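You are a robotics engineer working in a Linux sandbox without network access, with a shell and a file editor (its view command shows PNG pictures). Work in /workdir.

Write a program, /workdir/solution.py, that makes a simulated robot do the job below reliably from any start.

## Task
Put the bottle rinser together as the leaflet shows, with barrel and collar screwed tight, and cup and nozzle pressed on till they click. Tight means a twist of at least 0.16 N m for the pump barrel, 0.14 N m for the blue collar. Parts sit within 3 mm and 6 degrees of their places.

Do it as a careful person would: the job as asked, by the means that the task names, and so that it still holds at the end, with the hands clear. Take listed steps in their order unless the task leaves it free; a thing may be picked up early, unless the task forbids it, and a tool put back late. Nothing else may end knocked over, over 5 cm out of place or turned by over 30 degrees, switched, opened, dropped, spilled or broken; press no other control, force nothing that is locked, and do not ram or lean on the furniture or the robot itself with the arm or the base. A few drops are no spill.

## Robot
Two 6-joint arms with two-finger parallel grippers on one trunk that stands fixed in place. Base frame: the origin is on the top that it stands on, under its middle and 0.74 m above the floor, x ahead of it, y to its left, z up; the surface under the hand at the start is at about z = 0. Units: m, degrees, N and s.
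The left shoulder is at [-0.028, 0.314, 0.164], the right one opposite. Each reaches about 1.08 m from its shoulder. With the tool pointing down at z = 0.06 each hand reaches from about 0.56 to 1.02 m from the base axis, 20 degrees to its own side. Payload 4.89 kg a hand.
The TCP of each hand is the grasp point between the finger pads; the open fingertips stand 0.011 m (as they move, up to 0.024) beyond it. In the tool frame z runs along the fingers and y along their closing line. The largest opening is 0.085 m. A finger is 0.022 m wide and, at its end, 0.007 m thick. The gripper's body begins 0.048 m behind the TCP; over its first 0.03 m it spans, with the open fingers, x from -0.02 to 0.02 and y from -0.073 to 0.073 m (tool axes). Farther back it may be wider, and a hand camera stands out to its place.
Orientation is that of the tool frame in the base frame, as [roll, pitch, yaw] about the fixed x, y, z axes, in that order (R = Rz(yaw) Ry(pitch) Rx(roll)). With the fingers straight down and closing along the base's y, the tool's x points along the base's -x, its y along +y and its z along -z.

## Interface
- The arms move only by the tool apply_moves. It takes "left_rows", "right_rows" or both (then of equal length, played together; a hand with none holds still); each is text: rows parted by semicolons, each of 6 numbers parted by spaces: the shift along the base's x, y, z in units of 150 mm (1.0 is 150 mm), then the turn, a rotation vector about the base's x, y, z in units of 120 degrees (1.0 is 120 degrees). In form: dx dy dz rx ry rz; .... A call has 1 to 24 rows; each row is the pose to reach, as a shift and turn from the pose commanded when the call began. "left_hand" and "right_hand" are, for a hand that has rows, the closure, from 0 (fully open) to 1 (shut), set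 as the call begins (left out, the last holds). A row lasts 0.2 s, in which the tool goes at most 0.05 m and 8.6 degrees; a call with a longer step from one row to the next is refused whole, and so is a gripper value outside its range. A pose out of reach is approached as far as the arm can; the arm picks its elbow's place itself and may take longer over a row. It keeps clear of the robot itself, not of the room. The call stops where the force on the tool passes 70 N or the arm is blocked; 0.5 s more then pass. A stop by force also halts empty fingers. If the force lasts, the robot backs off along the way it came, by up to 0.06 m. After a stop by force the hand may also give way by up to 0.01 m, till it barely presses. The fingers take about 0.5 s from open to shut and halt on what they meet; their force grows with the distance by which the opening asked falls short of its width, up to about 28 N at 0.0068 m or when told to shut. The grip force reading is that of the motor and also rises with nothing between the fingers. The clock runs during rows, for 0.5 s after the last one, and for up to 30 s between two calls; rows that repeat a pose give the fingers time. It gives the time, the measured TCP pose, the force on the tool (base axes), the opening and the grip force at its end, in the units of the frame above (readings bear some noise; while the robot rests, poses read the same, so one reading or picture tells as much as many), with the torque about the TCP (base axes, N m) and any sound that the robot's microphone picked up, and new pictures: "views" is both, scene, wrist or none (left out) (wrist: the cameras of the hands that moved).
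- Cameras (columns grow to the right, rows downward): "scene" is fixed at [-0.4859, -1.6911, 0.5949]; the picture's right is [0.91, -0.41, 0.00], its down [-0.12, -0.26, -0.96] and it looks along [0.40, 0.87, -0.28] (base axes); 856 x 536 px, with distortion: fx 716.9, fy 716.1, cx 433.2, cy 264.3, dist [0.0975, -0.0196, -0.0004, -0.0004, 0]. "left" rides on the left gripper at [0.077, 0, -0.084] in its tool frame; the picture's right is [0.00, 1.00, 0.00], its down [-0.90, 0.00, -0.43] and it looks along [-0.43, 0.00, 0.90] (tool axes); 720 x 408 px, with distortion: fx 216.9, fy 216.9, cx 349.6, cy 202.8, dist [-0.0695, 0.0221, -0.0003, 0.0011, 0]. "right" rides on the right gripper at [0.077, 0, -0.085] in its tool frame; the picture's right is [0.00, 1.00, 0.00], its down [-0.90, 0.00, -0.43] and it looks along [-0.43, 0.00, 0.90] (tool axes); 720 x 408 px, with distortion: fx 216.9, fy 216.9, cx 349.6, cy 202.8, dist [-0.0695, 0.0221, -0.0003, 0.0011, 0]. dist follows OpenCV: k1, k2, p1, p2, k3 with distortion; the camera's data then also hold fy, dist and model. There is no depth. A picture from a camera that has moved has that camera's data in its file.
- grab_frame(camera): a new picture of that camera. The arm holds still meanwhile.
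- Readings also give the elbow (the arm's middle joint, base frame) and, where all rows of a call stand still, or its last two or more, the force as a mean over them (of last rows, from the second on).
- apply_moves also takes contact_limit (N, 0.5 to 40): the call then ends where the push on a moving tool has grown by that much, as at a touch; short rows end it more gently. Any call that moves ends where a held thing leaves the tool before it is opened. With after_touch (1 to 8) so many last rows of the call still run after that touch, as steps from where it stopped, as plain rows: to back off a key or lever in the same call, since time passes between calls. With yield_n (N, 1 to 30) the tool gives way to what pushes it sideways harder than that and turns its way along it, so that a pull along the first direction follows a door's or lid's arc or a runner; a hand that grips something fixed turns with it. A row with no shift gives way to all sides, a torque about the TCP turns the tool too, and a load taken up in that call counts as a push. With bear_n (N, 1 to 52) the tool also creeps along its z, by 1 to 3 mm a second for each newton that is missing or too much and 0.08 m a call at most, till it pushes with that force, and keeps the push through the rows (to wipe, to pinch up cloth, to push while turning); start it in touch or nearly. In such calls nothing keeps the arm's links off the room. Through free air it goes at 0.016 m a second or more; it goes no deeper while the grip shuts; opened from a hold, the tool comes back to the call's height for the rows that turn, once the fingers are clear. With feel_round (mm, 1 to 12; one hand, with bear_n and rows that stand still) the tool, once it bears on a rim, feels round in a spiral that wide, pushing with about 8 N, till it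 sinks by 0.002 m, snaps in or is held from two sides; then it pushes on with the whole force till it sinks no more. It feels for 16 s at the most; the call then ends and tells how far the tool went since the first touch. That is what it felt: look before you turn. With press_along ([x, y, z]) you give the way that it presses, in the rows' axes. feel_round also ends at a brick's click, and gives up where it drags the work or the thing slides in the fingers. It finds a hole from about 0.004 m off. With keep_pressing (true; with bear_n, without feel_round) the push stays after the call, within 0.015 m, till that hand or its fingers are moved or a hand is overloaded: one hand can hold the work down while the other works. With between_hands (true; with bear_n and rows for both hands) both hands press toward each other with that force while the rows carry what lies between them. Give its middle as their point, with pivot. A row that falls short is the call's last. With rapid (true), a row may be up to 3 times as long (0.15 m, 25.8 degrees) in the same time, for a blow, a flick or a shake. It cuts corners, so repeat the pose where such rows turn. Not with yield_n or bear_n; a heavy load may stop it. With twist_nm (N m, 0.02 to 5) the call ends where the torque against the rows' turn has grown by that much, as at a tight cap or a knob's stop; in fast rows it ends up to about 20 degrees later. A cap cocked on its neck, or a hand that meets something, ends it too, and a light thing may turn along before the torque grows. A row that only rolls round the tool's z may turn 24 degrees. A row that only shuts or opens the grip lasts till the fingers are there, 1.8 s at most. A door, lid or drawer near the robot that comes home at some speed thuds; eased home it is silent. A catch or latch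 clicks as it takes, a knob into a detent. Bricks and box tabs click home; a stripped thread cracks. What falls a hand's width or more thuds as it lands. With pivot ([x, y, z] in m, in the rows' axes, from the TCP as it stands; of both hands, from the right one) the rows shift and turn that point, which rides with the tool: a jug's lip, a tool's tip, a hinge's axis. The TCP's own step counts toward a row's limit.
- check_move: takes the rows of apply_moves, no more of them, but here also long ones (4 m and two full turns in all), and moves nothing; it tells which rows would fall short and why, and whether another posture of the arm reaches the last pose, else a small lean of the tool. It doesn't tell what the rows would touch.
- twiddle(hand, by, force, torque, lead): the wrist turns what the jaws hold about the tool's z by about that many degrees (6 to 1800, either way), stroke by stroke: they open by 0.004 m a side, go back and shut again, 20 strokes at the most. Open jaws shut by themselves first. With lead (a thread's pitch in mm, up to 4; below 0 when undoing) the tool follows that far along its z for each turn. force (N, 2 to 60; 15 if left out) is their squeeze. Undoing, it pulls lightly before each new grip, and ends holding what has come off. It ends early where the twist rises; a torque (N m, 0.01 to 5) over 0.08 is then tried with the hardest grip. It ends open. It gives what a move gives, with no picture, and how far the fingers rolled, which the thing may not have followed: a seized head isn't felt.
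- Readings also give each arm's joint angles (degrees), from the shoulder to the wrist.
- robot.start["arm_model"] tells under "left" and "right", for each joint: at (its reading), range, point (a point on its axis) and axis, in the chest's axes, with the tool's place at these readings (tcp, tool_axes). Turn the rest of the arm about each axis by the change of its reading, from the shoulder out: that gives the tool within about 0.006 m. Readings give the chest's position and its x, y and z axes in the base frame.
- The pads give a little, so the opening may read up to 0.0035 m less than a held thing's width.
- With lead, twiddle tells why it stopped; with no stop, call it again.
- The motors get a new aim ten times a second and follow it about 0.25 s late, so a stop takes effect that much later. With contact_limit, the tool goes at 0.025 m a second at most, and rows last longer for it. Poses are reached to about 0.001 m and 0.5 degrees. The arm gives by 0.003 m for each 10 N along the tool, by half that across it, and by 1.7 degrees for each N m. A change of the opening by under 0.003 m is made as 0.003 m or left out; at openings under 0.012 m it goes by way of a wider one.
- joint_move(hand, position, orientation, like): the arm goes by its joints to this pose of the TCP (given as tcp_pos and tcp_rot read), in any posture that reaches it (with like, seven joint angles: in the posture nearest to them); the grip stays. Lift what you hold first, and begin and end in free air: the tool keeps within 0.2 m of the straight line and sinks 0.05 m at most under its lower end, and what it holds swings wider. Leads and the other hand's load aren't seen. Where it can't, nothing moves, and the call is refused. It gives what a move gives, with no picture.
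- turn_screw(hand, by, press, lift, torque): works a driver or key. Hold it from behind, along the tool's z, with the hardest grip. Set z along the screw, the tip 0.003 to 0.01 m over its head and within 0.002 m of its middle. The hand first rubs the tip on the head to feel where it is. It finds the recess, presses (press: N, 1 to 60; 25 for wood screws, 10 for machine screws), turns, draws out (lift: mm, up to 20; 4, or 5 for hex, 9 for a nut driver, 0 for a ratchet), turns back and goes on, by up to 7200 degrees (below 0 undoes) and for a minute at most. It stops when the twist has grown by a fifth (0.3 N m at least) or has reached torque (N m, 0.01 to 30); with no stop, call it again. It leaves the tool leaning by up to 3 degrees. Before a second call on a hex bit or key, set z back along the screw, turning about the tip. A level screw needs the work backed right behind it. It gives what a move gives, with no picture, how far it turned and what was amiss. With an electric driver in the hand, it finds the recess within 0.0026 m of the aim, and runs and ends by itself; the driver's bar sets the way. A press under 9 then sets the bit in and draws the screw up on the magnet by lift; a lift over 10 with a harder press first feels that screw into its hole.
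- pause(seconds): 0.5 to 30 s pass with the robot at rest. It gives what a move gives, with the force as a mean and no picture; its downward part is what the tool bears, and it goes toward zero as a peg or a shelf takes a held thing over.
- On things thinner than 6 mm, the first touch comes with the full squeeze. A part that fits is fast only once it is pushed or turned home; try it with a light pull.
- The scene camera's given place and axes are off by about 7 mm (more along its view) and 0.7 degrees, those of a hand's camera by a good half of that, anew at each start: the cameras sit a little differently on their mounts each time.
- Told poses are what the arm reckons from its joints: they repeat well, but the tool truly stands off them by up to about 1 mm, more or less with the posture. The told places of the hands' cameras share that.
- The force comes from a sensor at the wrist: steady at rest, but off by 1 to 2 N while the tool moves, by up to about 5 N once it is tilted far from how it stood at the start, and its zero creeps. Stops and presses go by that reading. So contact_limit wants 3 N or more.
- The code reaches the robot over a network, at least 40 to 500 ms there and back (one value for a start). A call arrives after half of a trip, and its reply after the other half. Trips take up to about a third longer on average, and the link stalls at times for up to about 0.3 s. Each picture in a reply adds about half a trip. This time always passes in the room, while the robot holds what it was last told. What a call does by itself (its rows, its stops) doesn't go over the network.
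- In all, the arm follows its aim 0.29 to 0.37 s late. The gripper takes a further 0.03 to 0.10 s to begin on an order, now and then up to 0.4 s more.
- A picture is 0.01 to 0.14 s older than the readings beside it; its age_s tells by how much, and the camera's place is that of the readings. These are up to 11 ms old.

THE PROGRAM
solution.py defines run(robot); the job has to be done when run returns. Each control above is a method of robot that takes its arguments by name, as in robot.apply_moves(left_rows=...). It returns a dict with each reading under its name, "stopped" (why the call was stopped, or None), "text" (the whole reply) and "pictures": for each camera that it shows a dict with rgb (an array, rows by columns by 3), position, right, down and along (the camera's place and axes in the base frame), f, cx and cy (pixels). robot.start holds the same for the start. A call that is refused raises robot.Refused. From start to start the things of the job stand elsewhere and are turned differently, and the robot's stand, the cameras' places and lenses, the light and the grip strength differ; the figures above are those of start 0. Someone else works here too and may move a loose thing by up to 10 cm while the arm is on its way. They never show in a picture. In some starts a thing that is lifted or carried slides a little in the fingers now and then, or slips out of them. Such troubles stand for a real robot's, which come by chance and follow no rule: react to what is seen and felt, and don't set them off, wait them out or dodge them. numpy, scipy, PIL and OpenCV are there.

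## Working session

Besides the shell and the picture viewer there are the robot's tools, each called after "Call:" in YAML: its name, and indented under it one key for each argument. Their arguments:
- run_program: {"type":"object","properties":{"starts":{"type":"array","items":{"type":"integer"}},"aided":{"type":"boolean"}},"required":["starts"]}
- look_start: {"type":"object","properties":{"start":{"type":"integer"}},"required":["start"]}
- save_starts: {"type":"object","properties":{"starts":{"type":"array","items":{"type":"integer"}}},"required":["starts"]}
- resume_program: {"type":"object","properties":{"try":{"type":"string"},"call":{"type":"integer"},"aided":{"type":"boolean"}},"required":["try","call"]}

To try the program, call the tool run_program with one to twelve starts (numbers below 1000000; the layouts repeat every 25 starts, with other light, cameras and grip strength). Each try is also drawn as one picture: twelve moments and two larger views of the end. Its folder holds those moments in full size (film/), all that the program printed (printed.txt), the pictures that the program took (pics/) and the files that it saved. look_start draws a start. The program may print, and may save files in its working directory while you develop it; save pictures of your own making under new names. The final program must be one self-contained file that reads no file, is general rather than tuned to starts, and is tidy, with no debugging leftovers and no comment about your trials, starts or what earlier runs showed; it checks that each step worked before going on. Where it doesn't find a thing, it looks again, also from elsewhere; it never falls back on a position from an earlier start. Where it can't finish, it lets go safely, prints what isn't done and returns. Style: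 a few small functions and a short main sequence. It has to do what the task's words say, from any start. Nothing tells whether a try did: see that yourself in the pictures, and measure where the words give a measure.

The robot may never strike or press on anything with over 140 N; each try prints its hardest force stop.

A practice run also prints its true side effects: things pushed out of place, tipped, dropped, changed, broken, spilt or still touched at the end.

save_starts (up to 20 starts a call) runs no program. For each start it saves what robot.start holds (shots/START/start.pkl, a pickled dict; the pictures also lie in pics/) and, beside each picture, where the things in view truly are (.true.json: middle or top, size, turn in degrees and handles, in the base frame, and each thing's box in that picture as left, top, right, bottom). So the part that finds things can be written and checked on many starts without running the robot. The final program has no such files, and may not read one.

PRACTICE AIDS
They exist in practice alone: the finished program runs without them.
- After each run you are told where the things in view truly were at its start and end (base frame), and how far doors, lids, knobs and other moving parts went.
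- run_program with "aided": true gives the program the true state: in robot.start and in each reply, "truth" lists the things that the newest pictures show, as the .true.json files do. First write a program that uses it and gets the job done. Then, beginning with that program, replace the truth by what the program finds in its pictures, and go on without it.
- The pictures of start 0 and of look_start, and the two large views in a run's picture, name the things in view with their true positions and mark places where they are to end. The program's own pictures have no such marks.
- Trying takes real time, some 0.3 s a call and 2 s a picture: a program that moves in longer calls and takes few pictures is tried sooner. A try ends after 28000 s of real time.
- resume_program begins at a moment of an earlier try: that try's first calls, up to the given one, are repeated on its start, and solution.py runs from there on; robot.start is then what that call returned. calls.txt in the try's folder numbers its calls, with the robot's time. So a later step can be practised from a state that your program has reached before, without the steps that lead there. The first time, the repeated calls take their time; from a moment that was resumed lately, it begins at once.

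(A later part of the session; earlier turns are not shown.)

```bash
cd /workdir; cat dev/s7_handling.py
```

```text
# ---------------------------------------------------------------- picking up and setting down

HOVER, RISE = 0.08, 0.05  # how far back the hand stops to look, and how far a part is first lifted
SAFE_GAP = 4 * MM
STEEPEST = 62  # degrees that the hand may lean when it sets a part down


@dataclass
class Grip:
    """A way to hold a part."""
    hand: str
    part: Part
    taken_from: np.ndarray  # the part's pose on the table
    swivel: np.ndarray  # how it turns there, in its own frame, as the fingers close
    in_hand: np.ndarray  # its pose in the tool frame
    width: float  # the fingers' gap on it
    opening: float  # and on their way to it
    leeway: float = 0.0  # how far they may push the basin aside

    def tool(self, pose):
        return pose @ inverse(self.in_hand)


def grip_pose(part, pose, waist, slant, bearing, roll):
    """The tool pose whose pads close on a part at a (radius, height), with the fingertips off what it rests on."""
    radius, height = waist
    if slant or lean(pose) > 1:
        height = min(height, 0.7 * part.height)
    tips = aimed(place(pose, height * Z), slant, bearing, roll) @ frame(0.012 * Z)
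    tips[2, 3] = max(tips[2, 3], part.lowest(pose) + 0.002 + 0.011 * np.sin(np.radians(slant)))
    return backed(tips, fingertip(2 * radius))


def handling_course(tool):
    return [tool, backed(tool, HOVER / 2), backed(tool, HOVER), shifted(tool, RISE * Z)]


def finger_gap(part, in_hand, width):
    """The least gap between a part and the hand at this opening."""
    fingers = hand_balls(width)
    return (part.gap(place(inverse(in_hand), fingers[:, :3])) - fingers[:, 3]).min()


def grips_at(rig, part, pose, hands, slants, leeway, waist, skew):
    """Yields the merit and the grip for each way to close on a waist, that many degrees out of square (90: end to end)."""
    lying, gripped = np.hypot(*pose[:2, 2]) > 0.1, spun(pose, place(pose, waist[1] * Z), np.fmod(skew, 90))
    bearings = np.degrees(np.arctan2(pose[1, 2], pose[0, 2])) + skew + np.arange(0, 360, 180 if lying else 15)
    width, swivel = 2 * waist[0], inverse(pose) @ gripped
    tools = [grip_pose(part, gripped, waist, slant, bearing, roll)
             for slant, bearing in product(slants, bearings) for roll in ((0, 180) if slant else (0,))]
    tools = [tool for tool in tools if abs(finger_gap(part, inverse(tool) @ gripped, width)) < 2.5 * MM]
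    courses = np.array([handling_course(tool) for tool in tools])
    for hand, slack in product(hands, (0.024, 0.012)) if tools else ():
        for tool, gap in zip(tools, room_along(rig, hand, courses, width + slack, [part], leeway)):
            if gap > SAFE_GAP and finger_gap(part, inverse(tool) @ pose, width + slack) > 2 * MM:
                merit = min(gap, 0.02) + slack / 4 - 0.002 * stride(joints_for(hand, tool)[0], rig.joints(hand))
                squared = pose if lying else frame_along(pose[:3, 3], pose[:3, 2], tool[:3, 1])
                grip = Grip(hand, part, squared, swivel, inverse(tool) @ squared @ swivel, width, width + slack, leeway)
                yield merit + 0.002 * rig.whim(), grip


def grips(rig, part, pose, hands, slants, leeway):
    """Yields the ways to take a part that rests at this pose: square ones first, and of those the roomiest."""
    holds = [(waist, 0) for waist in part.waists[:1 if lean(pose) < 1 else None]]
    if 45 < lean(pose) < 135:
        holds += product(part.waists, (20, -20))
        holds += [((part.height / 2,) * 2, 90)] if part.height < 0.06 else []
    for hold in holds:
        for _, grip in sorted(grips_at(rig, part, pose, hands, slants, leeway, *hold), key=lambda pair: -pair[0]):
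            yield grip


def free_spots(rig, part):
    """Bare places, well within the table and off the shoulders' sweep, where a part could be set down."""
    places = square((6, 12), 0.035).reshape(-1, 3) + (0.33, -0.02, 0.03)
    room = [thing.gap(place(inverse(pose), places)) for thing, pose in rig.things.items() if thing is not part]
    room.append(np.linalg.norm(places - POLE[0, :3], axis=1) - 0.12)
    room += [np.linalg.norm((places - place(MIRROR[hand], SHOULDER))[:, :2], axis=1) - 0.2 for hand in HANDS]
    room, spots = np.min(room, axis=0), []
    for k in np.argsort(0.08 * np.linalg.norm(places - middle_of(rig, BASIN), axis=1) - np.minimum(room, 0.11)):
        if room[k] > part.span + 0.01 and all(np.linalg.norm(places[k] - spot) > 0.07 for spot in spots):
            spots.append(places[k])
    return spots[:12]


def set_downs(rig, grip, tilts):
    """Yields poses in which a part, held like this, can be set down on the table."""
    for tilt in tilts:
        poses = [grip.part.resting(0 * X, tilt, bearing) @ frame(turn=spin * Z)
                 for bearing in range(0, 360, 20) for spin in ((0, 180) if tilt % 180 else (0,))]
        poses = np.array([pose for pose in poses if lean(grip.tool(pose), POINTING_DOWN) < STEEPEST])
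        for spot in free_spots(rig, grip.part) if len(poses) else ():
            there = shifted(poses, spot * (1, 1, 0))
            courses = np.array([handling_course(grip.tool(pose)) for pose in there])
            gaps = room_along(rig, grip.hand, courses, grip.opening, skip=[grip.part])
            yield from (there[k] for k in np.argsort(-gaps)[:6 if tilt % 180 else 1] if gaps[k] > 2 * SAFE_GAP)


def plan_move(rig, part, pose, hands, set_down_count, leeway=0.0):
    """The grip, and the pose to set the part down in, that start its way into one of the hands, upright."""
    if not set_down_count:
        return next(((grip, None) for grip in grips(rig, part, pose, hands, [0], leeway)), None) if lean(pose) < 1 else None
    tilts = [0] if set_down_count == 1 else sorted({90, *part.tilts} - {180}, key=lambda tilt: (tilt not in part.tilts, -tilt))
    moves = ((grip, target) for grip in grips(rig, part, pose, HANDS, (0, 10, 20, 33, 45, 55), leeway)
             for target in islice(set_downs(rig, grip, tilts), 6))
    return next((move for move in islice(moves, 60) if plan_move(rig, part, move[1], hands, set_down_count - 1)), None)


def look_round(rig, hand):
    """A picture from here and, if there is room to roll the wrist, one from another side."""
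    tool, pictures = rig.tool(hand), []
    for roll in (80, -80, 50, -50):
        poses = line(tool, tool @ frame(turn=roll * Z))
        joints = joints_for(hand, poses)
        if np.abs(joints - rig.joints(hand)).max() < 90 and clearance(
                rig, hand, joints, rig.carried(hand), fellow=rig.body(other(hand))).min() > 0.01:
            play(rig, hand, [*poses, poses[-1]])
            pictures.append(snap(rig, hand))
            glide(rig, hand, tool)
            break
    return pictures + [snap(rig, hand)]


def check_grip(rig, picture):
    """Notes how far a picture shows the held part to have slid in the fingers; raises Trouble if that is much."""
    grip, fits = rig.held[picture.hand], []
    if grip.part in ENCLOSED:  # too faint to judge, and they have room to spare
        return
    pads, down = (fingertip(grip.width) - 0.012) * Z, -picture.tool[2, :3] * (1, 0, 1)
    plumb = lean(grip.in_hand, POINTING_DOWN) < 2
    turns, spread = ([0], (1e-5, 0.002, 1e-2)) if plumb else ((0, -12, 12, -24, 24, -36, 36), (0.002, 0.002, 4))
    for turn, drop in product(turns, np.arange(5) * 4 * MM):
        def slid(values):
            return frame(pads + drop * down + (values[0], 0, values[1]), (turn + values[2]) * Y) @ shifted(grip.in_hand, -pads)

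        values, matched = fit(grip.part, [picture], lambda v, _: inverse(rig.mounts[grip.hand]) @ slid(v), spread)
        fits.append((matched + (0.03 if plumb else 0.15) * (not fits), slid(values)))
    matched, in_hand = max(fits, key=lambda pair: pair[0])
    print('grip', grip.part.name, plumb, round(fits[0][0], 2), round(matched, 2), turn_between(grip.in_hand, in_hand)[1].round(1), ((in_hand - grip.in_hand)[:3, 3] * 1000).round(1))  # DEBUG
    much = distance(in_hand, grip.in_hand) > 4.5 * MM or lean(in_hand, grip.in_hand) > 4
    if matched > 0.42 and (much or plumb):
        rig.held[grip.hand] = replace(grip, in_hand=in_hand)
        if much:
            raise Trouble(f"the {grip.part.name} has slid in the fingers")


def close_on(rig, grip, pose):
    """Goes in from the hovering pose and closes the fingers on a part at this pose."""
    hand, tool = grip.hand, grip.tool(pose)
    glide(rig, hand, backed(tool, HOVER - 0.02))
    if not glide(rig, hand, tool, 0.005, contact_limit=5):
        glide(rig, hand, tool)
        set_width(rig, hand, 0)
    if abs(rig.width(hand) - grip.width) > 4 * MM:
        set_width(rig, hand, grip.opening)
        glide(rig, hand, backed(tool, HOVER))
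        raise Trouble(f"the fingers did not close on the {grip.part.name}")
    in_hand = inverse(rig.tool(hand)) @ pose
    in_hand[1, 3] = grip.in_hand[1, 3]
    rig.held[hand] = replace(grip, in_hand=in_hand)
    rig.things.pop(grip.part, None)


def lift_off(rig, hand):
    """Lifts the held part straight up or, where there is more room for that, back the way the hand came."""
    def room(end):
        return clearance(rig, hand, joints_for(hand, line(tool, end)[1:]), rig.carried(hand)).min()

    tool = rig.tool(hand)
    ends = [shifted(tool, RISE * Z), backed(tool, HOVER)]
    glide(rig, hand, ends[0] if room(ends[0]) > -2 * MM else max(ends, key=room))


def pick_up(rig, grip):
    """Takes a part and lifts it; returns False if a close look shows that it lies otherwise than planned."""
    hand, part, planned = grip.hand, grip.part, grip.taken_from
    hover = backed(grip.tool(planned @ grip.swivel), HOVER)
    go(rig, hand, hover)
    set_width(rig, hand, grip.opening)
    pictures = look_round(rig, hand)
    if max(picture.share_of(part, planned) for picture in pictures) < 0.6:
        pictures += look_at(rig, part, planned, 0.14)
        go(rig, hand, hover)
    if not review_around(rig, part, pictures):
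        return False
    pose = frame_along(rig.things[part][:3, 3], rig.things[part][:3, 2], planned[:3, 1])
    course = handling_course(grip.tool(pose @ grip.swivel))
    gap = room_along(rig, hand, np.array([course]), grip.opening, [part], grip.leeway)[0]
    if distance(planned, pose) > 0.015 or lean(planned, pose) > 10 or gap < SAFE_GAP / 2:
        return False
    close_on(rig, grip, pose @ grip.swivel)
    lift_off(rig, hand)
    return True


def unload(rig, hand):
    """Rises by as much as the arm has given under its push."""
    push = max(rig.reading[f"{hand}_wrist_force"][2], 0)
    glide(rig, hand, shifted(rig.tool(hand), 0.3 * MM * push * Z))


def let_go(rig, hand):
    """Opens the fingers and draws them back clear of the part."""
    set_width(rig, hand, rig.release(hand).width + 0.012)
    glide(rig, hand, backed(rig.tool(hand), HOVER), 0.01)


def set_down(rig, hand, pose):
    """Lowers the held part till it touches the table, leaves it there in this pose, and looks how it has settled."""
    part = rig.held[hand].part
    go(rig, hand, shifted(rig.held[hand].tool(pose), RISE * Z))
    check_grip(rig, snap(rig, hand))
    tool = rig.held[hand].tool(pose)
    glide(rig, hand, shifted(tool, 0.01 * Z), 0.005, contact_limit=4)
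    glide(rig, hand, shifted(tool, -0.004 * Z), 0.002, contact_limit=3)
    print('set down', part.name, ((rig.tool(hand) - tool)[:3, 3] * 1000).round(1))  # DEBUG
    let_go(rig, hand)
    rig.note(part, pose)
    review_around(rig, part, [snap(rig, hand)])


def clear_hands(rig):
    """Takes the hands away from the work, and sets down what they still hold."""
    lift_clear(rig)
    for hand, grip in list(rig.held.items()):
        target = next(set_downs(rig, grip, sorted(grip.part.tilts)), None)
        if target is None:
            raise Trouble(f"there is no place to put the {grip.part.name} down")
        set_down(rig, hand, target)


def stand_ready(rig, part):
    """Stands a part where a hand that can work over the basin can take it from above; returns that grip."""
    for attempt in range(8):
        if part not in rig.things and not search(rig, part):
            raise Trouble(f"the {part.name} is nowhere to be seen")
        if part is BARREL and not attempt and 45 < lean(rig.things[part]) < 135:
            look_at_barrel_end(rig)
        hands = [hand for hand in HANDS if len(free_arc(rig, hand, part)) > 7]
        moves = (plan_move(rig, part, rig.things[part], hands, count, leeway)
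                 for leeway in (0, 0.004, 0.008, 0.012) for count in range(3))
        grip, target = next(filter(None, moves), (None, None))
        if grip is None:
            raise Trouble(f"no hand can get at the {part.name}")
        print('move', part.name, grip.hand, hands, 'slant', round(lean(grip.tool(grip.taken_from), POINTING_DOWN)), round(grip.opening, 3), grip.leeway, None if target is None else (target[:3, 3].round(3), round(lean(target))))  # DEBUG
        if target is None:
            return grip
        if pick_up(rig, grip):
            set_down(rig, grip.hand, target)
    raise Trouble(f"the {part.name} could not be stood ready")


def fetch(rig, part):
    """Gets a part into a hand, upright and gripped from above; returns the hand."""
    for _ in range(4):
        grip = stand_ready(rig, part)
        if pick_up(rig, grip):
            return grip.hand
    raise Trouble(f"the {part.name} could not be got hold of")
```

```bash
cd /workdir; grep -vE "^      " runs/021_start81/log.txt | cut -c1-220 | tail -60; echo; tail -40 runs/021_start81/log.txt | cut -c1-260
```

```text
grip barrel True 0.61 0.61 0.0 [0.  0.  3.4]
lowered barrel True 0.4
stroke barrel 0 6.4 6.7
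stroke barrel 0 3.7 3.9
stroke barrel 0 0.8 1.4
stroke barrel 0.53 0.1 0.6
review basin 0 0.55 [ 1.2 -0.3  0. ] 0
on stack barrel [np.float32(0.81), np.float32(0.77), np.float32(0.79), np.float32(0.52)]
move ball right ['left', 'right'] slant 0 0.04 0 None
review ball 0 0.88 [0.3 0.3 0. ] 0
review basin 0 0.57 [ 0.3 -0.4 -0. ] 0
lowered ball False 0.4
beside ball -0.04286980272857477
move spring right ['left', 'right'] slant 0 0.048 0 None
review dish 0 0.16 [-1.  2.  0.] 0
review dish 0.13 0.11 [-0.5  1.5  0. ] 0
review spring 0 0.71 [0.6 0.5 0. ] 0
review basin 0 0.47 [0.1 0.5 0. ] 0
lowered spring False -0.3
beside spring 0.12297727128862879
move plunger right ['left', 'right'] slant 0 0.036 0 None
review dish 0 0.29 [-0.4  1.3  0. ] 0
review dish 0.13 0.29 [-0.4  1.3  0. ] 0
review plunger 0 0.73 [-0.1  0.2  0. ] 0
review basin 0 0.46 [-0.1 -0.4  0. ] 0
grip plunger True 0.51 0.51 0.0 [ 0.  -0.   0.1]
lowered plunger True 0.1
review basin 0 0.48 [0.  0.2 0. ] 0
on stack plunger [np.float32(0.67), np.float32(0.66), np.float32(0.67), np.float32(0.42)]
move collar left ['left', 'right'] slant 0 0.069 0 None
review collar 0 0.85 [-0.2 -0.3  0. ] 0
review basin 0 0.51 [ 1.1 -0.  -0. ] 0
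grip collar True 0.71 0.71 0.0 [-0.   0.   0.5]
lowered collar True 0.1
stroke collar 0 6.2 6.1
stroke collar 0 3.7 3.5
stroke collar 0 0.9 1.1
stroke collar 0.65 -0.4 0.1
review basin 0 0.69 [ 1.7 -0.7  0. ] 0
on stack collar [np.float32(0.92), np.float32(0.93), np.float32(0.9), np.float32(0.88)]
move cup left ['left', 'right'] slant 0 0.074 0 None
review cup 0 0.86 [-0.6 -0.5 -0. ] 0
review basin 0 0.65 [ 0. -0.  0.] 0
grip cup True 0.71 0.71 -0.0 [0.  0.  0.6]
lowered cup True -0.9
press cup 12 False 0.7
press cup 24 False -5.7
press cup 34 True -21.6
review basin 0 0.63 [ 0.3 -0.1  0. ] 0
on stack cup [np.float32(0.91), np.float32(0.9), np.float32(0.39), np.float32(0.36)]
move nozzle left ['left', 'right'] slant 0 0.038 0 None
review nozzle 0 0.81 [-0.8  0.1  0. ] 0
review basin 0 0.61 [ 0. -0. -0.] 0
grip nozzle True 0.56 0.59 0.0 [-0.   0.   0.1]
lowered nozzle True 7.4
lowered nozzle True 3.1
lowered nozzle True -0.7
review basin 0 0.56 [ 0.2 -0.1  0. ] 0
on stack nozzle [np.float32(0.71), np.float32(0.75), np.float32(0.75), np.float32(0.6)]
The rinser is put together.

      #317 t=932.2 l {'contact_limit': 5} pos=[0.3773, -0.2063, 0.0403] rot=[179.9, -0.2, -165.2] F=[0.5, 0.7, 0.8] T=[-0.11, 0.06, 0.01] w=0.0741  
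      #319 t=936.1 l {'left_hand': 1.0} pos=[0.3773, -0.2055, 0.0406] rot=[-179.9, 0.1, -165.2] F=[0.8, 0.3, 1.2] T=[-0.06, 0.12, 0.01] w=0.0515  
      [v064 #323]
review basin 0 0.65 [ 0. -0.  0.] 0
grip cup True 0.71 0.71 -0.0 [0.  0.  0.6]
      #326 t=952.5 l {'contact_limit': 3.5} pos=[0.578, 0.0312, 0.1683] rot=[-179.6, 0.3, -140.3] F=[0.6, 0.6, 1.7] T=[-0.07, 0.12, 0.01] w=0.0515  stopped in row 14 (left hand): the force on the tool changed by as much as was asked; the commanded 
lowered cup True -0.9
      #327 t=954.9 l {'bear_n': 12} pos=[0.5785, 0.0308, 0.1679] rot=[-179.6, 0.4, -140.3] F=[-0.8, 1.3, 11.8] T=[0.0, 0.15, 0.01] w=0.0515  
press cup 12 False 0.7
      #328 t=957.2 l {'bear_n': 24} pos=[0.5789, 0.0309, 0.1615] rot=[-179.3, 0.5, -140.3] F=[0.2, 1.3, 18.0] T=[-0.07, 0.13, 0.04] w=0.0515  
press cup 24 False -5.7
      #329 t=959.6 l {'bear_n': 34} pos=[0.5799, 0.0307, 0.1456] rot=[-179.0, 0.5, -140.2] F=[0.0, 0.6, 23.0] T=[-0.05, 0.01, 0.01] w=0.0504 ['heard: snap'] 
press cup 34 True -21.6
      #331 t=963.1 l {'left_hand': 0.271} pos=[0.579, 0.0304, 0.1462] rot=[-179.0, 0.5, -140.2] F=[0.0, 0.5, 0.9] T=[-0.07, 0.0, 0.01] w=0.0619  
      [v065 #333]
review basin 0 0.63 [ 0.3 -0.1  0. ] 0
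on stack cup [np.float32(0.91), np.float32(0.9), np.float32(0.39), np.float32(0.36)]
move nozzle left ['left', 'right'] slant 0 0.038 0 None
      #336 t=975.0 l {'left_hand': 0.553} pos=[0.5058, 0.2253, 0.131] rot=[180.0, 0.1, -120.4] F=[0.4, 0.7, 1.5] T=[-0.1, 0.06, 0.03] w=0.038  
      [v066 #338]
      [v067 #340]
review nozzle 0 0.81 [-0.8  0.1  0. ] 0
      #342 t=992.3 l {'contact_limit': 5} pos=[0.5052, 0.2244, 0.0503] rot=[180.0, 0.1, -120.0] F=[0.4, 0.8, 0.5] T=[-0.12, 0.05, 0.03] w=0.038  
      #344 t=995.6 l {'left_hand': 1.0} pos=[0.5044, 0.2247, 0.0516] rot=[-179.9, -0.4, -120.0] F=[0.0, 0.6, 1.6] T=[-0.07, -0.01, 0.02] w=0.0135  
      [v068 #348]
review basin 0 0.61 [ 0. -0. -0.] 0
grip nozzle True 0.56 0.59 0.0 [-0.   0.   0.1]
      #351 t=1010.7 l {'contact_limit': 3.5} pos=[0.5787, 0.0325, 0.2011] rot=[-179.7, -0.7, -140.3] F=[0.2, 0.0, 0.7] T=[0.01, 0.01, 0.01] w=0.0135  stopped in row 10 (left hand): the force on the tool changed by as much as was asked; the commanded 
lowered nozzle True 7.4
      #352 t=1012.9 l {'bear_n': 8} pos=[0.5782, 0.0324, 0.1972] rot=[-179.6, -0.6, -140.3] F=[0.5, 0.2, 7.5] T=[-0.04, 0.08, 0.02] w=0.0135  
      #354 t=1016.2 l {'contact_limit': 3.5} pos=[0.5782, 0.0324, 0.1968] rot=[-179.7, -0.7, -140.3] F=[-0.2, 0.5, 0.7] T=[-0.07, -0.03, 0.03] w=0.0135  stopped in row 3 (left hand): the force on the tool changed by as much as was asked; the commanded p
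lowered nozzle True 3.1
      #355 t=1034.0 l {'bear_n': 8, 'feel_round': 4} pos=[0.5788, 0.0328, 0.193] rot=[-179.6, -0.7, -141.4] F=[0.7, 1.0, 1.9] T=[-0.2, 0.08, 0.01] w=0.0135 ['heard: snap'] stopped in row 5 (left hand): it sank and bears again, or is held from two sides; the co
      #357 t=1037.1 l {'contact_limit': 3.5} pos=[0.5789, 0.0327, 0.193] rot=[-179.6, -0.7, -141.4] F=[0.5, 1.2, 1.8] T=[-0.2, 0.04, 0.02] w=0.0135  stopped in row 3 (left hand): the force on the tool changed by as much as was asked; the commanded p
lowered nozzle True -0.7
      #359 t=1040.2 l {'left_hand': 0.694} pos=[0.5789, 0.0327, 0.1929] rot=[-179.6, -0.7, -141.4] F=[0.9, 1.0, 1.0] T=[-0.14, 0.12, 0.01] w=0.0255  
      [v069 #361]
review basin 0 0.56 [ 0.2 -0.1  0. ] 0
on stack nozzle [np.float32(0.71), np.float32(0.75), np.float32(0.75), np.float32(0.6)]
The rinser is put together.
```

```bash
cd /workdir; cat dev/s5_pictures.py
```

```text
# ---------------------------------------------------------------- pictures, and fitting shapes to them

class View:
    """What a hand camera sees, with its arm as it stands or at other joint angles."""

    def __init__(self, rig, hand, joints=None):
        shot = rig.robot.start["pictures"][hand]
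        self.rig, self.hand = rig, hand
        self.tool = rig.tool(hand) if joints is None else link_frames(hand, joints)[0, -1]
        self.lens = np.array([[shot["f"], 0, shot["cx"]], [0, shot["fy"], shot["cy"]], [0, 0, 1]])
        self.warp, self.size = np.array(shot["dist"], float), np.array(shot["rgb"].shape[1::-1])
        self.robot = np.vstack([POLE, rig.body(other(hand)), rig.body(hand, joints)])
        self.held = [(grip.part, rig.tool(grip.hand) @ grip.in_hand) for grip in rig.held.values()]

    @property
    def camera(self):
        return self.tool @ self.rig.mounts[self.hand]

    def pixels(self, points):
        """Where points, given in the camera's frame, appear."""
        flat = np.clip(points[..., :2] / np.maximum(points[..., 2:], 1e-3), -3, 3)
        k1, k2, p1, p2, k3 = self.warp
        square = (flat ** 2).sum(-1, keepdims=True)
        flat = flat * (1 + square * (k1 + square * (k2 + square * k3)) + 2 * (flat @ (p2, p1))[..., None]) + square * (p2, p1)
        return flat * np.diag(self.lens)[:2] + self.lens[:2, 2]

    def project(self, points):
        return self.pixels(place(inverse(self.camera), points))

    def on_level(self, pixels, z):
        """Where the rays through these pixels reach the height z."""
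        flat = cv2.undistortPoints(np.array(pixels, float).reshape(-1, 1, 2), self.lens, self.warp)[:, 0]
        eye, rays = self.camera[:3, 3], unit(np.column_stack([flat, np.ones(len(flat))])) @ self.camera[:3, :3].T
        return eye + rays * (z - eye[2]) / np.minimum(rays[:, 2:], -1e-3)

    def behind_robot(self, points):
        eye, radii = self.camera[:3, 3], self.robot[:, 3]
        off = self.robot[:, :3] - eye
        along = unit(points - eye) @ off.T
        crossed = (along ** 2 > (off ** 2).sum(axis=1) - radii ** 2) & (along > radii)
        return (crossed & (along < np.linalg.norm(points - eye, axis=1)[:, None])).any(axis=1)

    def behind_things(self, points, but):
        eye = self.camera[:3, 3]
        rays, nearest = unit(points - eye), np.full(len(points), np.inf)
        for thing, pose in [*self.rig.things.items(), *self.held]:
            if thing not in but:
                nearest = np.minimum(nearest, reach_of(thing, pose, eye, rays))
        return nearest < np.linalg.norm(points - eye, axis=1) - MM

    def shows(self, points, but=None):
        """Which points lie within the picture, and not behind the robot or a thing."""
        pixels = self.project(points)
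        within = ((pixels > 2) & (pixels < self.size - 3)).all(axis=1)
        return within & ~self.behind_robot(points) & ~self.behind_things(points, [but])

    def share_of(self, thing, pose):
        """How much of a thing at this pose is in view."""
        return self.shows(place(pose, thing.cloud[:60]), but=thing).mean()


class Picture(View):
    """The picture that a hand camera has just taken."""

    def __init__(self, rig, hand, rgb):
        super().__init__(rig, hand)
        self.rgb = cv2.GaussianBlur(rgb.astype(np.float32), (0, 0), 0.6)

    @cached_property
    def ground(self):
        """For every fourth pixel, the point of the table's plane there, and whether the robot leaves it in view."""
        points = self.on_level(np.stack(np.meshgrid(*[np.arange(1.5, size, 4) for size in self.size]), axis=-1), 0)
        return points, ~self.behind_robot(points)

    def inner(self, cells):
        """A mask of the pixels that lie well within these cells of the ground."""
        cells = cells.reshape(self.size[::-1] // 4).astype(np.uint8)
        return cv2.resize(cv2.erode(cells, np.ones((3, 3))), tuple(self.size))

    def evidence(self, thing):
        """How much (0 to 1) each pixel has a thing's colour, and is unlike the ground; NaN where that is hidden."""
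        points, unmasked = self.ground
        clear = unmasked & ~self.behind_things(points, [thing])
        on_table = clear & (np.abs(points - (0.25, 0, 0)) < (0.37, 0.5, 0.01)).all(axis=1)
        colours = colour_images(np.log(self.rgb + 8), on_table.reshape(self.size[::-1] // 4))
        own, odd = colours[thing.colour], colours["odd"] * (thing is not LEAFLET)
        if thing in LOOSE and thing.colour != BASIN.colour:  # it also stands out against the basin
            basin = unmasked & ~clear & ~self.behind_things(points, [thing, BASIN])
            own = np.maximum(own, self.inner(basin) * (1 - colours["red"]))
            odd = odd * np.maximum(self.inner(~basin), 1 - colours["red"])
            clear |= basin
        return np.where(self.inner(clear)[..., None], np.dstack([own, np.maximum(own, odd)]), np.nan).astype(np.float32)

    @cached_property
    def coils(self):
        """An image in which the spring's wire melts into one bright patch."""
        grain = cv2.morphologyEx(np.log(self.rgb.mean(axis=2) + 8), cv2.MORPH_GRADIENT, np.ones((3, 3)))
        return 200 * np.sqrt(cv2.morphologyEx(grain, cv2.MORPH_CLOSE, cv2.getStructuringElement(cv2.MORPH_ELLIPSE, (7, 7))))


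def blur(image, sigma):
    return cv2.GaussianBlur(image.astype(np.float32), (0, 0), sigma).reshape(image.shape)


def ramp(values, low, high):
    return np.clip((values - low) / (high - low), 0, 1)


def colour_images(logs, on_table):
    """Sorts pixels into colours by how they differ from the bare table around them."""
    small = cv2.resize(logs, on_table.shape[::-1], interpolation=cv2.INTER_AREA)
    grey = on_table & (np.ptp(small, axis=2) < 0.4)
    grey |= not grey.any()
    table = usual = np.percentile(small[grey], 40, axis=0)
    for sigma, tolerance in ((20, 0.3), (10, 0.2), (6, 0.12), (6, 0.1)):
        off = small - table
        weight = (grey * np.exp(-(off.mean(axis=2) ** 2 + 27 * off.var(axis=2)) / tolerance ** 2))[..., None]
        table = table + blur(weight * off, sigma) / (blur(weight, sigma) + 0.02)
    off = logs - cv2.resize(table.astype(np.float32), logs.shape[1::-1])
    light, redder, yellower = off.mean(axis=2), off[..., 0] - off[..., 1], off[..., 1] - off[..., 2]
    grain = blur(np.abs(blur(light, 0.5) - blur(light, 1.6)), 1.2)
    grain /= np.median(grain[2::4, 2::4][grey])
    tint = np.abs(redder) + np.abs(yellower)
    pale = ramp(tint, 0.24, 0.16) * ramp(blur(light, 2), -0.8, -0.5)
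    red = ramp(redder, 0.15, 0.45) * ramp(yellower, 0.6, 0.4)
    odd = np.maximum.reduce([ramp(tint, 0.1, 0.2), ramp(light, 0.1, 0.25), ramp(-light, 0.6, 0.9)])
    return {"odd": cv2.erode(odd, np.ones((3, 3))),
            "steel": ramp(cv2.erode(cv2.dilate(grain, np.ones((7, 7))), np.ones((11, 11))), 2.2, 4.5) * pale,
            "shiny": np.maximum(ramp(grain, 3, 8), ramp(light, 0.1, 0.3)) * pale,
            "white": ramp(yellower + 0.12 * np.clip(light, -0.1, 0.6), 0.025, 0.055) * pale,
            "red": red,
            "green": ramp(-redder, 0.1, 0.3) * ramp(yellower, 0, 0.1),
            "blue": ramp(-yellower, 0.08, 0.25) * ramp(-redder, 0, 0.1),
            "yellow": ramp(yellower, 0.35, 0.65),
            "paper": np.maximum(ramp((logs - usual).mean(axis=2), 0, 0.4), red)}


def reach_of(thing, pose, eye, rays):
    """How far rays go till they meet a thing at this pose."""
    eye, rays = place(inverse(pose), eye), rays @ pose[:3, :3]
    near = np.linalg.norm(np.cross(thing.middle - eye, rays), axis=1) < thing.span
    lengths = np.full(len(rays), np.inf)
    lengths[near] = thing.hit(eye, rays[near])
    return lengths


def sample(image, pixels, outside=0.0):
    maps = np.ascontiguousarray(pixels, np.float32).reshape(len(pixels), -1, 2)
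    values = cv2.remap(image, maps, None, cv2.INTER_CUBIC, borderValue=(outside,) * 3)
    return values.reshape(*pixels.shape[:-1], -1)


def nearest_edges(image, pixels, normals, reach):
    """For each pixel, how far along its normal the most telling edge lies, and how strong that is (0 to 1)."""
    steps = np.arange(-reach - 1.5, reach + 1.6, 0.5)
    strips = sample(image, pixels[:, None] + steps[:, None] * normals[:, None])
    change = np.linalg.norm(strips[:, 2:] - strips[:, :-2], axis=-1)
    before, peak, after, steps = change[:, :-2], change[:, 1:-1], change[:, 2:], steps[2:-2]
    merit = np.sqrt(peak) * (peak >= np.maximum(before, after)) * np.exp(-(steps / reach) ** 2)
    best = np.arange(len(pixels)), merit.argmax(axis=1)
    offsets = steps[best[1]] + 0.25 * (after - before)[best] / ((2 * peak - before - after)[best] + 1e-6)
    return np.clip(offsets, -reach, reach), np.clip(peak[best] / 12 - 0.25, 0, 1) * (merit[best] > 0)


def fit(thing, pictures, model, spread, reaches=(5, 4, 3, 2, 1.5, 1.5)):
    """The values, near zero by about `spread`, for which a thing's edges fall on those of the pictures.

    `model(values, picture)` gives the thing's pose in that camera's frame. Also returns the share of
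    the edges that found a match.
    """
    spread = np.array(spread, float)
    values, matched = np.zeros(len(spread)), np.zeros(1)
    for reach in reaches:
        slopes, offsets, strengths = [np.zeros((0, len(spread)))], [], []
        for picture in pictures:
            pose = model(values * spread, picture)
            points, tangents = thing.edges(inverse(pose)[:3, 3])
            seen = picture.shows(place(picture.camera @ pose, points), but=thing)
            if seen.sum() < 5:
                continue
            points, tangents = points[seen], tangents[seen]
            pixels = picture.pixels(place(pose, points))
            normals = unit(picture.pixels(place(pose, points + 1e-4 * tangents)) - pixels)[:, ::-1] * (1, -1)
            offset, strength = nearest_edges(picture.coils if thing is SPRING else picture.rgb, pixels, normals, reach)
            nudged = [picture.pixels(place(model((values + nudge) * spread, picture), points))
                      for nudge in 0.01 * np.eye(len(spread))]
            slopes.append(((np.array(nudged) - pixels) * normals).sum(-1).T / 0.01)
            offsets += list(offset)
            strengths += list(strength)
        if not offsets:
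            break
        slopes, offsets, step = np.vstack(slopes), np.array(offsets), np.zeros(len(spread))
        for _ in range(4):
            weights = np.array(strengths) / (1 + (3 * (offsets - slopes @ step) / reach) ** 2)
            step = np.linalg.solve(slopes.T @ (weights[:, None] * slopes) + np.eye(len(spread)),
                                   slopes.T @ (weights * offsets) - values)
        values += step
        matched = np.array(strengths) * (np.abs(offsets - slopes @ step) < 0.8)
    return values * spread, matched.mean()


def seen_mean(values, weights, axis):
    """The weighted mean of the values that aren't NaN, shrunk where their weights come to little."""
    return np.nansum(values * weights, axis) / ((np.isfinite(values) * weights).sum(axis) + 0.15)


def contrast(thing, views, pose, shifts=np.zeros((1, 3))):
    """How far a thing at this pose, and each shift of it, covers its colour and leaves bare ground around it."""
    points, values, covered, weights = place(pose, thing.cloud), [], [], []
    for picture, image in views:
        eye, basin = picture.camera[:3, 3], picture.rig.things.get(BASIN) if thing in LOOSE else None
        rays = unit(points - eye)
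        reach = reach_of(thing, pose, eye, rays)
        hidden = basin is not None and np.isfinite(reach) & (reach_of(BASIN, basin, eye, rays) < reach - 3 * MM)
        values.append(sample(image, picture.project(shifts[:, None] + points), np.nan))
        covered.append(np.isfinite(reach))
        weights.append(np.where(hidden, 0, 0.2 / len(points) / ((points - eye) ** 2).sum(axis=1)))
    values, covered, weights = np.hstack(values), np.hstack(covered), np.hstack(weights)
    return seen_mean(values[..., 0], weights * covered, 1) + seen_mean(1 - values[..., 1], weights * ~covered, 1) - 1


def square(count, step):
    """A level grid of points around the origin."""
    xs, ys = np.meshgrid(*[np.arange(-n, n + 1) * step for n in np.broadcast_to(count, 2)], indexing="ij")
    return np.stack([xs, ys, 0 * xs], axis=-1)


def likely_places(thing, views, tilt, around, within):
    """The few places, within some way of a point, where the pictures agree on a patch of a thing's colour."""
    if not np.any(within):
        return [around]
    step = np.clip(thing.radius / 4, 0.004, 0.02)
    shifts = square(np.ceil(np.divide(within, step)), step)
    middles = place(thing.resting(around, tilt), thing.middle) + shifts
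    votes = seen_mean(np.array([sample(image, picture.project(middles), np.nan) for picture, image in views]), 1, 0)
    votes = 2 * blur(votes[..., 0], thing.span / step / 2.5) - blur(votes[..., 1], thing.span / step * 1.2)
    peaks = (votes == maximum_filter(votes, int(thing.span / step) + 2)) & (votes > 0.05)
    return around + shifts[peaks][np.argsort(-votes[peaks])[:4]]


def settled(thing, views, at, tilt):
    """The contrast, place, tilt and bearing of the resting pose near a place that covers a thing's colour best."""
    bearings = np.array(thing.bearings(tilt))
    for step in thing.span * np.array([0.2, 0.1, 0.05, 0.025]):
        shifts = square(2, step).reshape(-1, 3)
        for _ in range(3):
            scores = np.array([contrast(thing, views, thing.resting(at, tilt, bearing), shifts) for bearing in bearings])
            turn, k = np.unravel_index(scores.argmax(), scores.shape)
            at, bearing = at + shifts[k], bearings[turn]
            if np.abs(shifts[k]).max() < 1.5 * step:
                break
        if step < 0.15 * thing.span and len(bearings) > 1:
            bearings = bearing + np.arange(-2, 3) * abs(bearings[1] - bearings[0]) / 2
    return scores.max(), at, tilt, bearing


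def fitted_at_rest(thing, pictures, at, tilt, bearing):
    """The resting pose near the given one that fits the pictures' edges, and how well it does."""
    def pose(values):
        return thing.resting(at + (*values[:2], 0), tilt, bearing + values[2])

    values, matched = fit(thing, pictures, lambda v, picture: inverse(picture.camera) @ pose(v), (0.005, 0.005, 8))
    return pose(values), matched


def find(rig, thing, pictures, around=0.3 * X, within=(0.45, 0.66)):
    """The resting pose, around a place, at which the pictures show a thing best, and its contrast (0 if they don't)."""
    views, guesses = [(picture, picture.evidence(thing)) for picture in pictures], []
    for tilt in thing.tilts:
        for at in likely_places(thing, views, tilt, around, within):
            at = rig.surface(at) if thing in LOOSE else at
            showing = [view for view in views if view[0].share_of(thing, thing.resting(at, tilt)) > 0.15]
            guesses += [settled(thing, showing, at, tilt)] if showing else []
    best, top = (0, 0, None), max([guess[0] for guess in guesses], default=0)
    guesses += [(top, around, 0, 0)] if guesses else []
    for score, at, tilt, bearing in guesses:
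        for flip in (0, 180)[:2 if tilt % 180 else 1] if score > top - 0.15 else ():
            pose, matched = fitted_at_rest(thing, pictures, at, tilt, bearing + flip)
            score = contrast(thing, views, pose)[0]
            best = max(best, (score + 0.4 * matched + 0.05 * (tilt == thing.tilts[0]), score, pose), key=lambda b: b[0])
    return best[2], best[1]
```

```bash
cd /workdir; cat dev/s6_looking.py; cat dev/wrapper.py
```

```text
# ---------------------------------------------------------------- looking for things

LOOKOUT = 0.38  # the height from which the table is surveyed
SURVEY = [(0.4, -0.22, 0), (0.3, -0.05, -90), (0.33, -0.25, -155), (0.4, -0.45, -120)]  # x, y, yaw; mirrored for the left
OUTSKIRTS = [(0.25, -0.65, 90), (-0.25, -0.45, 150), (0.5, -0.1, -60)]
GLIMPSED, CERTAIN = 0.15, 0.45  # contrasts


def middle_of(rig, thing):
    return place(rig.things[thing], thing.middle)


def aimed(target, slant, bearing, roll):
    """The tool pose with the TCP at a target and the hand leaning back toward a bearing."""
    return frame(target, bearing * Z) @ frame(turn=slant * Y) @ POINTING_DOWN @ frame(turn=roll * Z)


def snap(rig, hand):
    play(rig, hand, [rig.tool(hand)], views="wrist")
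    return Picture(rig, hand, rig.reading["pictures"][hand]["rgb"])


def look_from(rig, stations):
    """Yields pictures from those of the (hand, tool pose) stations that can be reached."""
    for hand, pose in stations:
        try:
            go(rig, hand, pose)
        except NoWay:
            continue
        yield snap(rig, hand)


def survey(rig, views):
    poses = [frame((x, y, LOOKOUT), yaw * Z) @ POINTING_DOWN for x, y, yaw in views]
    return list(look_from(rig, [(hand, MIRROR[hand] @ pose @ MIRROR[hand]) for hand in HANDS for pose in poses]))


def viewpoints(rig, hand, target, back, slant, free):
    """Tool poses, aimed at a target from some way back, that give the camera a view to within `free` of it."""
    poses = np.array([backed(aimed(target, slant, bearing, roll), back)
                      for bearing in range(0, 360, 15) for roll in (range(0, 360, 45) if slant else [0])])
    eye = rig.mounts[hand][:3, 3]
    sight = chain(eye, back * Z + free * unit(eye - back * Z), 0.008)
    gaps = clearance(rig, hand, joints_for(hand, poses), np.vstack([hand_balls(OPEN), sight]))
    return poses[gaps > 0.012]


def views_of_basin(rig, hand, back, order=1):
    """Pictures of the basin from three sides."""
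    options = (viewpoints(rig, hand, middle_of(rig, BASIN), back, slant, 0.13) for slant in (0, 20, 40, 55))
    poses = next((poses for poses in options if len(poses) > 9), None)
    if poses is None:
        return []
    rolls = joints_for(hand, poses)[:, 5]
    chosen = [np.argmin(np.abs(rolls - roll)) for roll in np.percentile(rolls, (12, 50, 88))[::order]]
    return list(look_from(rig, [(hand, pose) for pose in poses[chosen]]))


def calibrate(rig, hand):
    """Works out how a hand's camera sits on its mount, from views of the basin at several rolls."""
    def model(values, picture):
        return inverse(picture.camera @ frame(values[:3], values[3:6])) @ shifted(rig.things[BASIN], (*values[6:], 0))

    for _ in range(3):
        pictures = views_of_basin(rig, hand, 0.26) + views_of_basin(rig, hand, 0.14, -1)
        values, matched = fit(BASIN, pictures, model, [0.004] * 3 + [0.4] * 3 + [0.005] * 2, (9, 7, 5, 4, 3, 2, 1.5, 1.5))
        print('calib', hand, len(pictures), values.round(4), matched)  # DEBUG
        if matched > 0.5:
            rig.mounts[hand] = rig.mounts[hand] @ frame(values[:3], values[3:6])
            rig.note(BASIN, shifted(rig.things[BASIN], (*values[6:], 0)))
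            return pictures
        review(rig, BASIN, pictures[-2:])
    raise Trouble(f"the {hand} camera could not be lined up on the basin")


def spot_things(rig, things, pictures):
    """Notes where the pictures show these things; returns those that they don't show."""
    for thing in things:
        pose, score = find(rig, thing, pictures)
        print('spot', thing.name, round(score, 2), None if pose is None else place(pose, thing.middle).round(3))  # DEBUG
        if score > (0 if thing is DISH else GLIMPSED):
            rig.note(thing, pose)
    return [thing for thing in things if thing not in rig.things]


def take_stock(rig):
    """Finds the things on the table and lines both cameras up."""
    for hand in HANDS:
        glide(rig, hand, shifted(rig.tool(hand), (LOOKOUT - rig.tool(hand)[2, 3]) * Z), 0.04)
    pictures = survey(rig, SURVEY)
    if BASIN in spot_things(rig, (LEAFLET, BASIN), pictures):
        pictures += survey(rig, OUTSKIRTS)
        if BASIN in spot_things(rig, (LEAFLET, BASIN), pictures):
            raise Trouble("the basin is nowhere to be seen")
    closer = [picture for hand in HANDS for picture in calibrate(rig, hand)]
    spot_things(rig, [LEAFLET], pictures)
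    unseen = spot_things(rig, THINGS[2:], pictures + closer)
    if set(unseen) & set(LOOSE):
        spot_things(rig, unseen, pictures + closer + survey(rig, OUTSKIRTS))


def facing(view, pose):
    """How squarely (0 to 1) a view shows the open end of the barrel at this pose."""
    rim = place(pose, BARREL.height * Z + BARREL.radius * heading(np.arange(0, 360, 60)))
    return view.shows(rim, BARREL).all() * unit(view.camera[:3, 3] - rim.mean(axis=0)) @ pose[:3, 2]


def flipped(part, pose):
    return pose @ frame(part.height * Z, 180 * Y)


def right_way_round(pose, before, pictures):
    """The barrel's pose with its axis toward the open end, which shows a bright rim around a shaded inside."""
    picture, shown = max(product(pictures, (pose, flipped(BARREL, pose))), key=lambda pair: facing(*pair))
    if facing(picture, shown) < 0.65:
        return pose if lean(pose, before) < 90 else flipped(BARREL, pose)
    rings = np.multiply.outer([3, 6, 9, 11, 15], MM * heading(np.arange(0, 360, 10))) + BARREL.height * Z
    *inside, rim = sample(blur(np.log(picture.rgb.mean(axis=2) + 8), 0.7), picture.project(place(shown, rings)))
    hollow = np.median(rim) - np.percentile(inside, 10) + 4 * np.std(inside)
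    print('face', round(facing(picture, shown), 2), round(hollow, 2))  # DEBUG
    return shown if hollow > 0.7 else flipped(BARREL, shown)


def review(rig, thing, pictures):
    """Looks for a thing around where it was; corrects its pose and says so if it is plainly there."""
    before = rig.things[thing]
    for within in (0, 0.13):
        pose, score = find(rig, thing, pictures, thing.beneath(before), within)
        print('review', thing.name, within, round(score, 2), None if pose is None else ((place(pose, thing.middle) - middle_of(rig, thing)) * 1000).round(1), None if pose is None else round(lean(pose)))  # DEBUG
        if score > CERTAIN:
            if thing is SPRING and lean(pose, before) > 135:  # its ends are alike
                pose = flipped(SPRING, pose)
            rig.note(thing, right_way_round(pose, before, pictures) if thing is BARREL else pose)
            return True
    return False


def review_around(rig, thing, pictures):
    """Reviews a thing and those neighbours that are well in view; forgets the thing's place if it isn't there."""
    for neighbour in THINGS[1:]:
        if neighbour in rig.things and neighbour not in (thing, *rig.fitted):
            near = np.linalg.norm(middle_of(rig, neighbour) - middle_of(rig, thing)) < neighbour.radius + 0.13
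            if near and max(picture.share_of(neighbour, rig.things[neighbour]) for picture in pictures) > 0.7:
                review(rig, neighbour, pictures)
    if not review(rig, thing, pictures):
        rig.last_seen[thing] = rig.things.pop(thing)
    return thing in rig.things


def look_closely(rig, target, back, slants, worth, free):
    """A picture, in a list, from the viewpoint on a target whose view is worth most for the least moving."""
    def merit(station):
        hand, joints = station[0], joints_for(*station)[0]
        return worth(View(rig, hand, joints)) - 0.1 * stride(joints, rig.joints(hand)) + 0.1 * rig.whim()

    stations = [(hand, tool) for hand, slant in product(HANDS, slants)
                for tool in viewpoints(rig, hand, target, back, slant, free)]
    return list(islice(look_from(rig, sorted(stations, key=merit, reverse=True)[:4]), 1))


def look_at_barrel_end(rig):
    """Looks at one end of the lying barrel, to learn which is the open one."""
    def worth(view):
        return 4 * min(max(facing(view, pose), facing(view, flipped(BARREL, pose))), 0.8)

    pose = rig.things[BARREL]
    pictures = look_closely(rig, middle_of(rig, BARREL), 0.15, (35, 50), worth, free=0.085)
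    if pictures:
        rig.things[BARREL] = right_way_round(pose, pose, pictures)


def look_at(rig, thing, pose, back):
    return look_closely(rig, place(pose, thing.middle), back, (0, 25), lambda view: view.share_of(thing, pose),
                        free=thing.span + 0.04)


def looks_for(rig, thing):
    """Yields pictures of the places where a lost thing may be, the likeliest first."""
    if thing in rig.last_seen:
        yield look_at(rig, thing, thing.resting(rig.last_seen[thing][:3, 3] * (1, 1, 0)), 0.28)
    yield views_of_basin(rig, "left" if middle_of(rig, BASIN)[1] > 0 else "right", 0.24)
    yield survey(rig, SURVEY)
    yield survey(rig, OUTSKIRTS)
    for side in heading(np.arange(0, 360, 90)):
        yield look_at(rig, thing, thing.resting(rig.things[BASIN][:3, 3] + (0.085 + thing.radius) * side), 0.2)


def search(rig, thing):
    """Looks for a lost thing on the table and in the basin; says if it is found."""
    pictures = []
    for more in filter(None, looks_for(rig, thing)):
        pictures += more
        pose, score = find(rig, thing, pictures)
        print('search', thing.name, round(score, 2), None if pose is None else (place(pose, thing.middle).round(3), round(lean(pose))))  # DEBUG
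        if score > GLIMPSED:
            rig.note(thing, pose)
            closer = look_at(rig, thing, pose, 0.14)
            pictures += closer
            if closer and review_around(rig, thing, closer):
                return True
            rig.things.pop(thing, None)
    return False


def on_stack(rig, part, pictures):
    """Whether the pictures show a part on the basin's axis, at its seat or a little above that."""
    def matched(pose):
        return fit(part, pictures, lambda v, picture: inverse(picture.camera) @ shifted(pose, v), (MM, MM, 2 * MM))[1]

    review(rig, BASIN, pictures)
    print('on stack', part.name, [round(matched(shifted(rig.seat(part), rise * MM * Z)), 2) for rise in (0, 4, 8, 12)])  # DEBUG
    return any(matched(shifted(rig.seat(part), rise * MM * Z)) > 0.5 for rise in (0, 4, 8, 12))
import sys
sys.path.insert(0,'/workdir/dev')
import rinser
from rec import logged
_init=rinser.Rig.__init__
def init(s,robot): _init(s,robot); robot.rig=s
rinser.Rig.__init__=init
def run(robot): logged(rinser.run,robot)
```

```bash
cd /workdir; ls; ls -t tries 2>/dev/null | head -14; ls runs/021_start81 | head -20; tail -12 runs/021_start86/log.txt | cut -c1-300
```

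```text
dev
pics
runs
shots
solution.py
start0
calls.txt
film
film.png
log.txt
pics
printed.txt
solution.py
v001_r_.pkl
v002_l_.pkl
v003_l_.pkl
v004_l_.pkl
v005_l_.pkl
v006_l_.pkl
v007_r_.pkl
v008_r_.pkl
v009_r_.pkl
v010_r_.pkl
v011_l_.pkl
v012_l_.pkl
v013_l_.pkl
lowered nozzle True 7.3
      #341 t=786.2 r {'bear_n': 8} pos=[0.3344, -0.1587, 0.1965] rot=[180.0, 0.5, -100.4] F=[-0.3, -0.8, 7.3] T=[0.04, -0.03, -0.02] w=0.0137  
      #343 t=788.4 r {'contact_limit': 3.5} pos=[0.3346, -0.1587, 0.196] rot=[179.9, 0.5, -100.4] F=[-0.1, -0.3, 0.2] T=[0.05, -0.02, -0.01] w=0.0137  stopped in row 3 (right hand): the force on the tool changed by as much as was asked; the commanded 
lowered nozzle True 3.0
      #344 t=805.7 r {'bear_n': 8, 'feel_round': 4} pos=[0.3336, -0.1595, 0.1935] rot=[-179.7, 0.6, -100.8] F=[0.3, -0.2, 5.7] T=[0.07, -0.05, -0.02] w=0.0137  
      #346 t=807.9 r {'contact_limit': 3.5} pos=[0.3343, -0.159, 0.1934] rot=[179.9, 0.3, -100.3] F=[0.0, -0.6, 0.0] T=[0.1, -0.02, -0.03] w=0.0137 ['heard: snap'] stopped in row 3 (right hand): the force on the tool changed by as much as was asked; the commanded 
lowered nozzle True 0.4
      #348 t=810.1 r {'right_hand': 0.694} pos=[0.3344, -0.159, 0.1936] rot=[179.9, 0.4, -100.3] F=[0.1, -0.6, 0.2] T=[0.1, 0.0, -0.02] w=0.0265  
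      [v066 #350]
review basin 0 0.54 [ 0.3  0.1 -0. ] 0
on stack nozzle [np.float32(0.86), np.float32(0.86), np.float32(0.85), np.float32(0.65)]
The rinser is put together.
```

```bash
cd /workdir; for s in 80 81 82 83 84 85 86 87 88 89 90 91; do echo "== $s"; grep -E "NOTE|heard" runs/021_start$s/log.txt | cut -c1-250 | sed -E 's/pos=.*w=/w=/' ; done
```

```text
== 80
      #273 t=719.9 l {'bear_n': 24} w=0.052 ['heard: snap'] 
      #301 t=789.6 l {'bear_n': 24} w=0.0139 ['heard: snap'] 
== 81
      #329 t=959.6 l {'bear_n': 34} w=0.0504 ['heard: snap'] 
      #355 t=1034.0 l {'bear_n': 8, 'feel_round': 4} w=0.0135 ['heard: snap'] stopped in row 5 (left hand): it sank and bears again, or is held from two sid
== 82
      #292 t=730.2 l {'bear_n': 24} w=0.0504 ['heard: snap'] 
      #317 t=776.3 l {'bear_n': 24} w=0.0136 ['heard: snap'] 
== 83
      #333 t=857.4 r {'bear_n': 24} w=0.0507 ['heard: snap'] 
      #361 t=926.8 r {'bear_n': 24} w=0.014 ['heard: snap'] 
== 84
      #329 t=869.9 r {'bear_n': 24} w=0.0504 ['heard: snap'] 
      #357 t=941.4 r {'bear_n': 24} w=0.0141 ['heard: snap'] 
== 85
      #301 t=805.8 l {'bear_n': 24} w=0.0508 ['heard: snap'] 
      #325 t=853.7 l {'bear_n': 12} w=0.014 ['heard: snap'] 
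== 86
      #320 t=747.3 r {'bear_n': 24} w=0.0503 ['heard: snap'] 
      #346 t=807.9 r {'contact_limit': 3.5} w=0.0137 ['heard: snap'] stopped in row 3 (right hand): the force on the tool changed by as much as was asked; 
== 87
      #284 t=702.6 r {'bear_n': 34} w=0.0496 ['heard: snap'] 
      #312 t=769.7 r {'bear_n': 12} w=0.0137 ['heard: snap'] 
== 88
      #285 t=710.2 l {'bear_n': 24} w=0.0515 ['heard: snap'] 
      #313 t=777.8 l {'bear_n': 24} w=0.014 ['heard: snap'] 
== 89
      #284 t=756.4 l {'bear_n': 24} w=0.05 ['heard: snap'] 
      #314 t=831.0 l {'bear_n': 24} w=0.014 ['heard: snap'] 
== 90
      #386 t=991.7 r {'bear_n': 24} w=0.0499 ['heard: snap'] 
      #411 t=1044.3 r {'bear_n': 24} w=0.0134 ['heard: snap'] 
== 91
      #376 t=879.0 r {'bear_n': 24} w=0.0505 ['heard: snap'] 
      #403 t=943.6 r {'bear_n': 12} w=0.0139 ['heard: snap'] 
```

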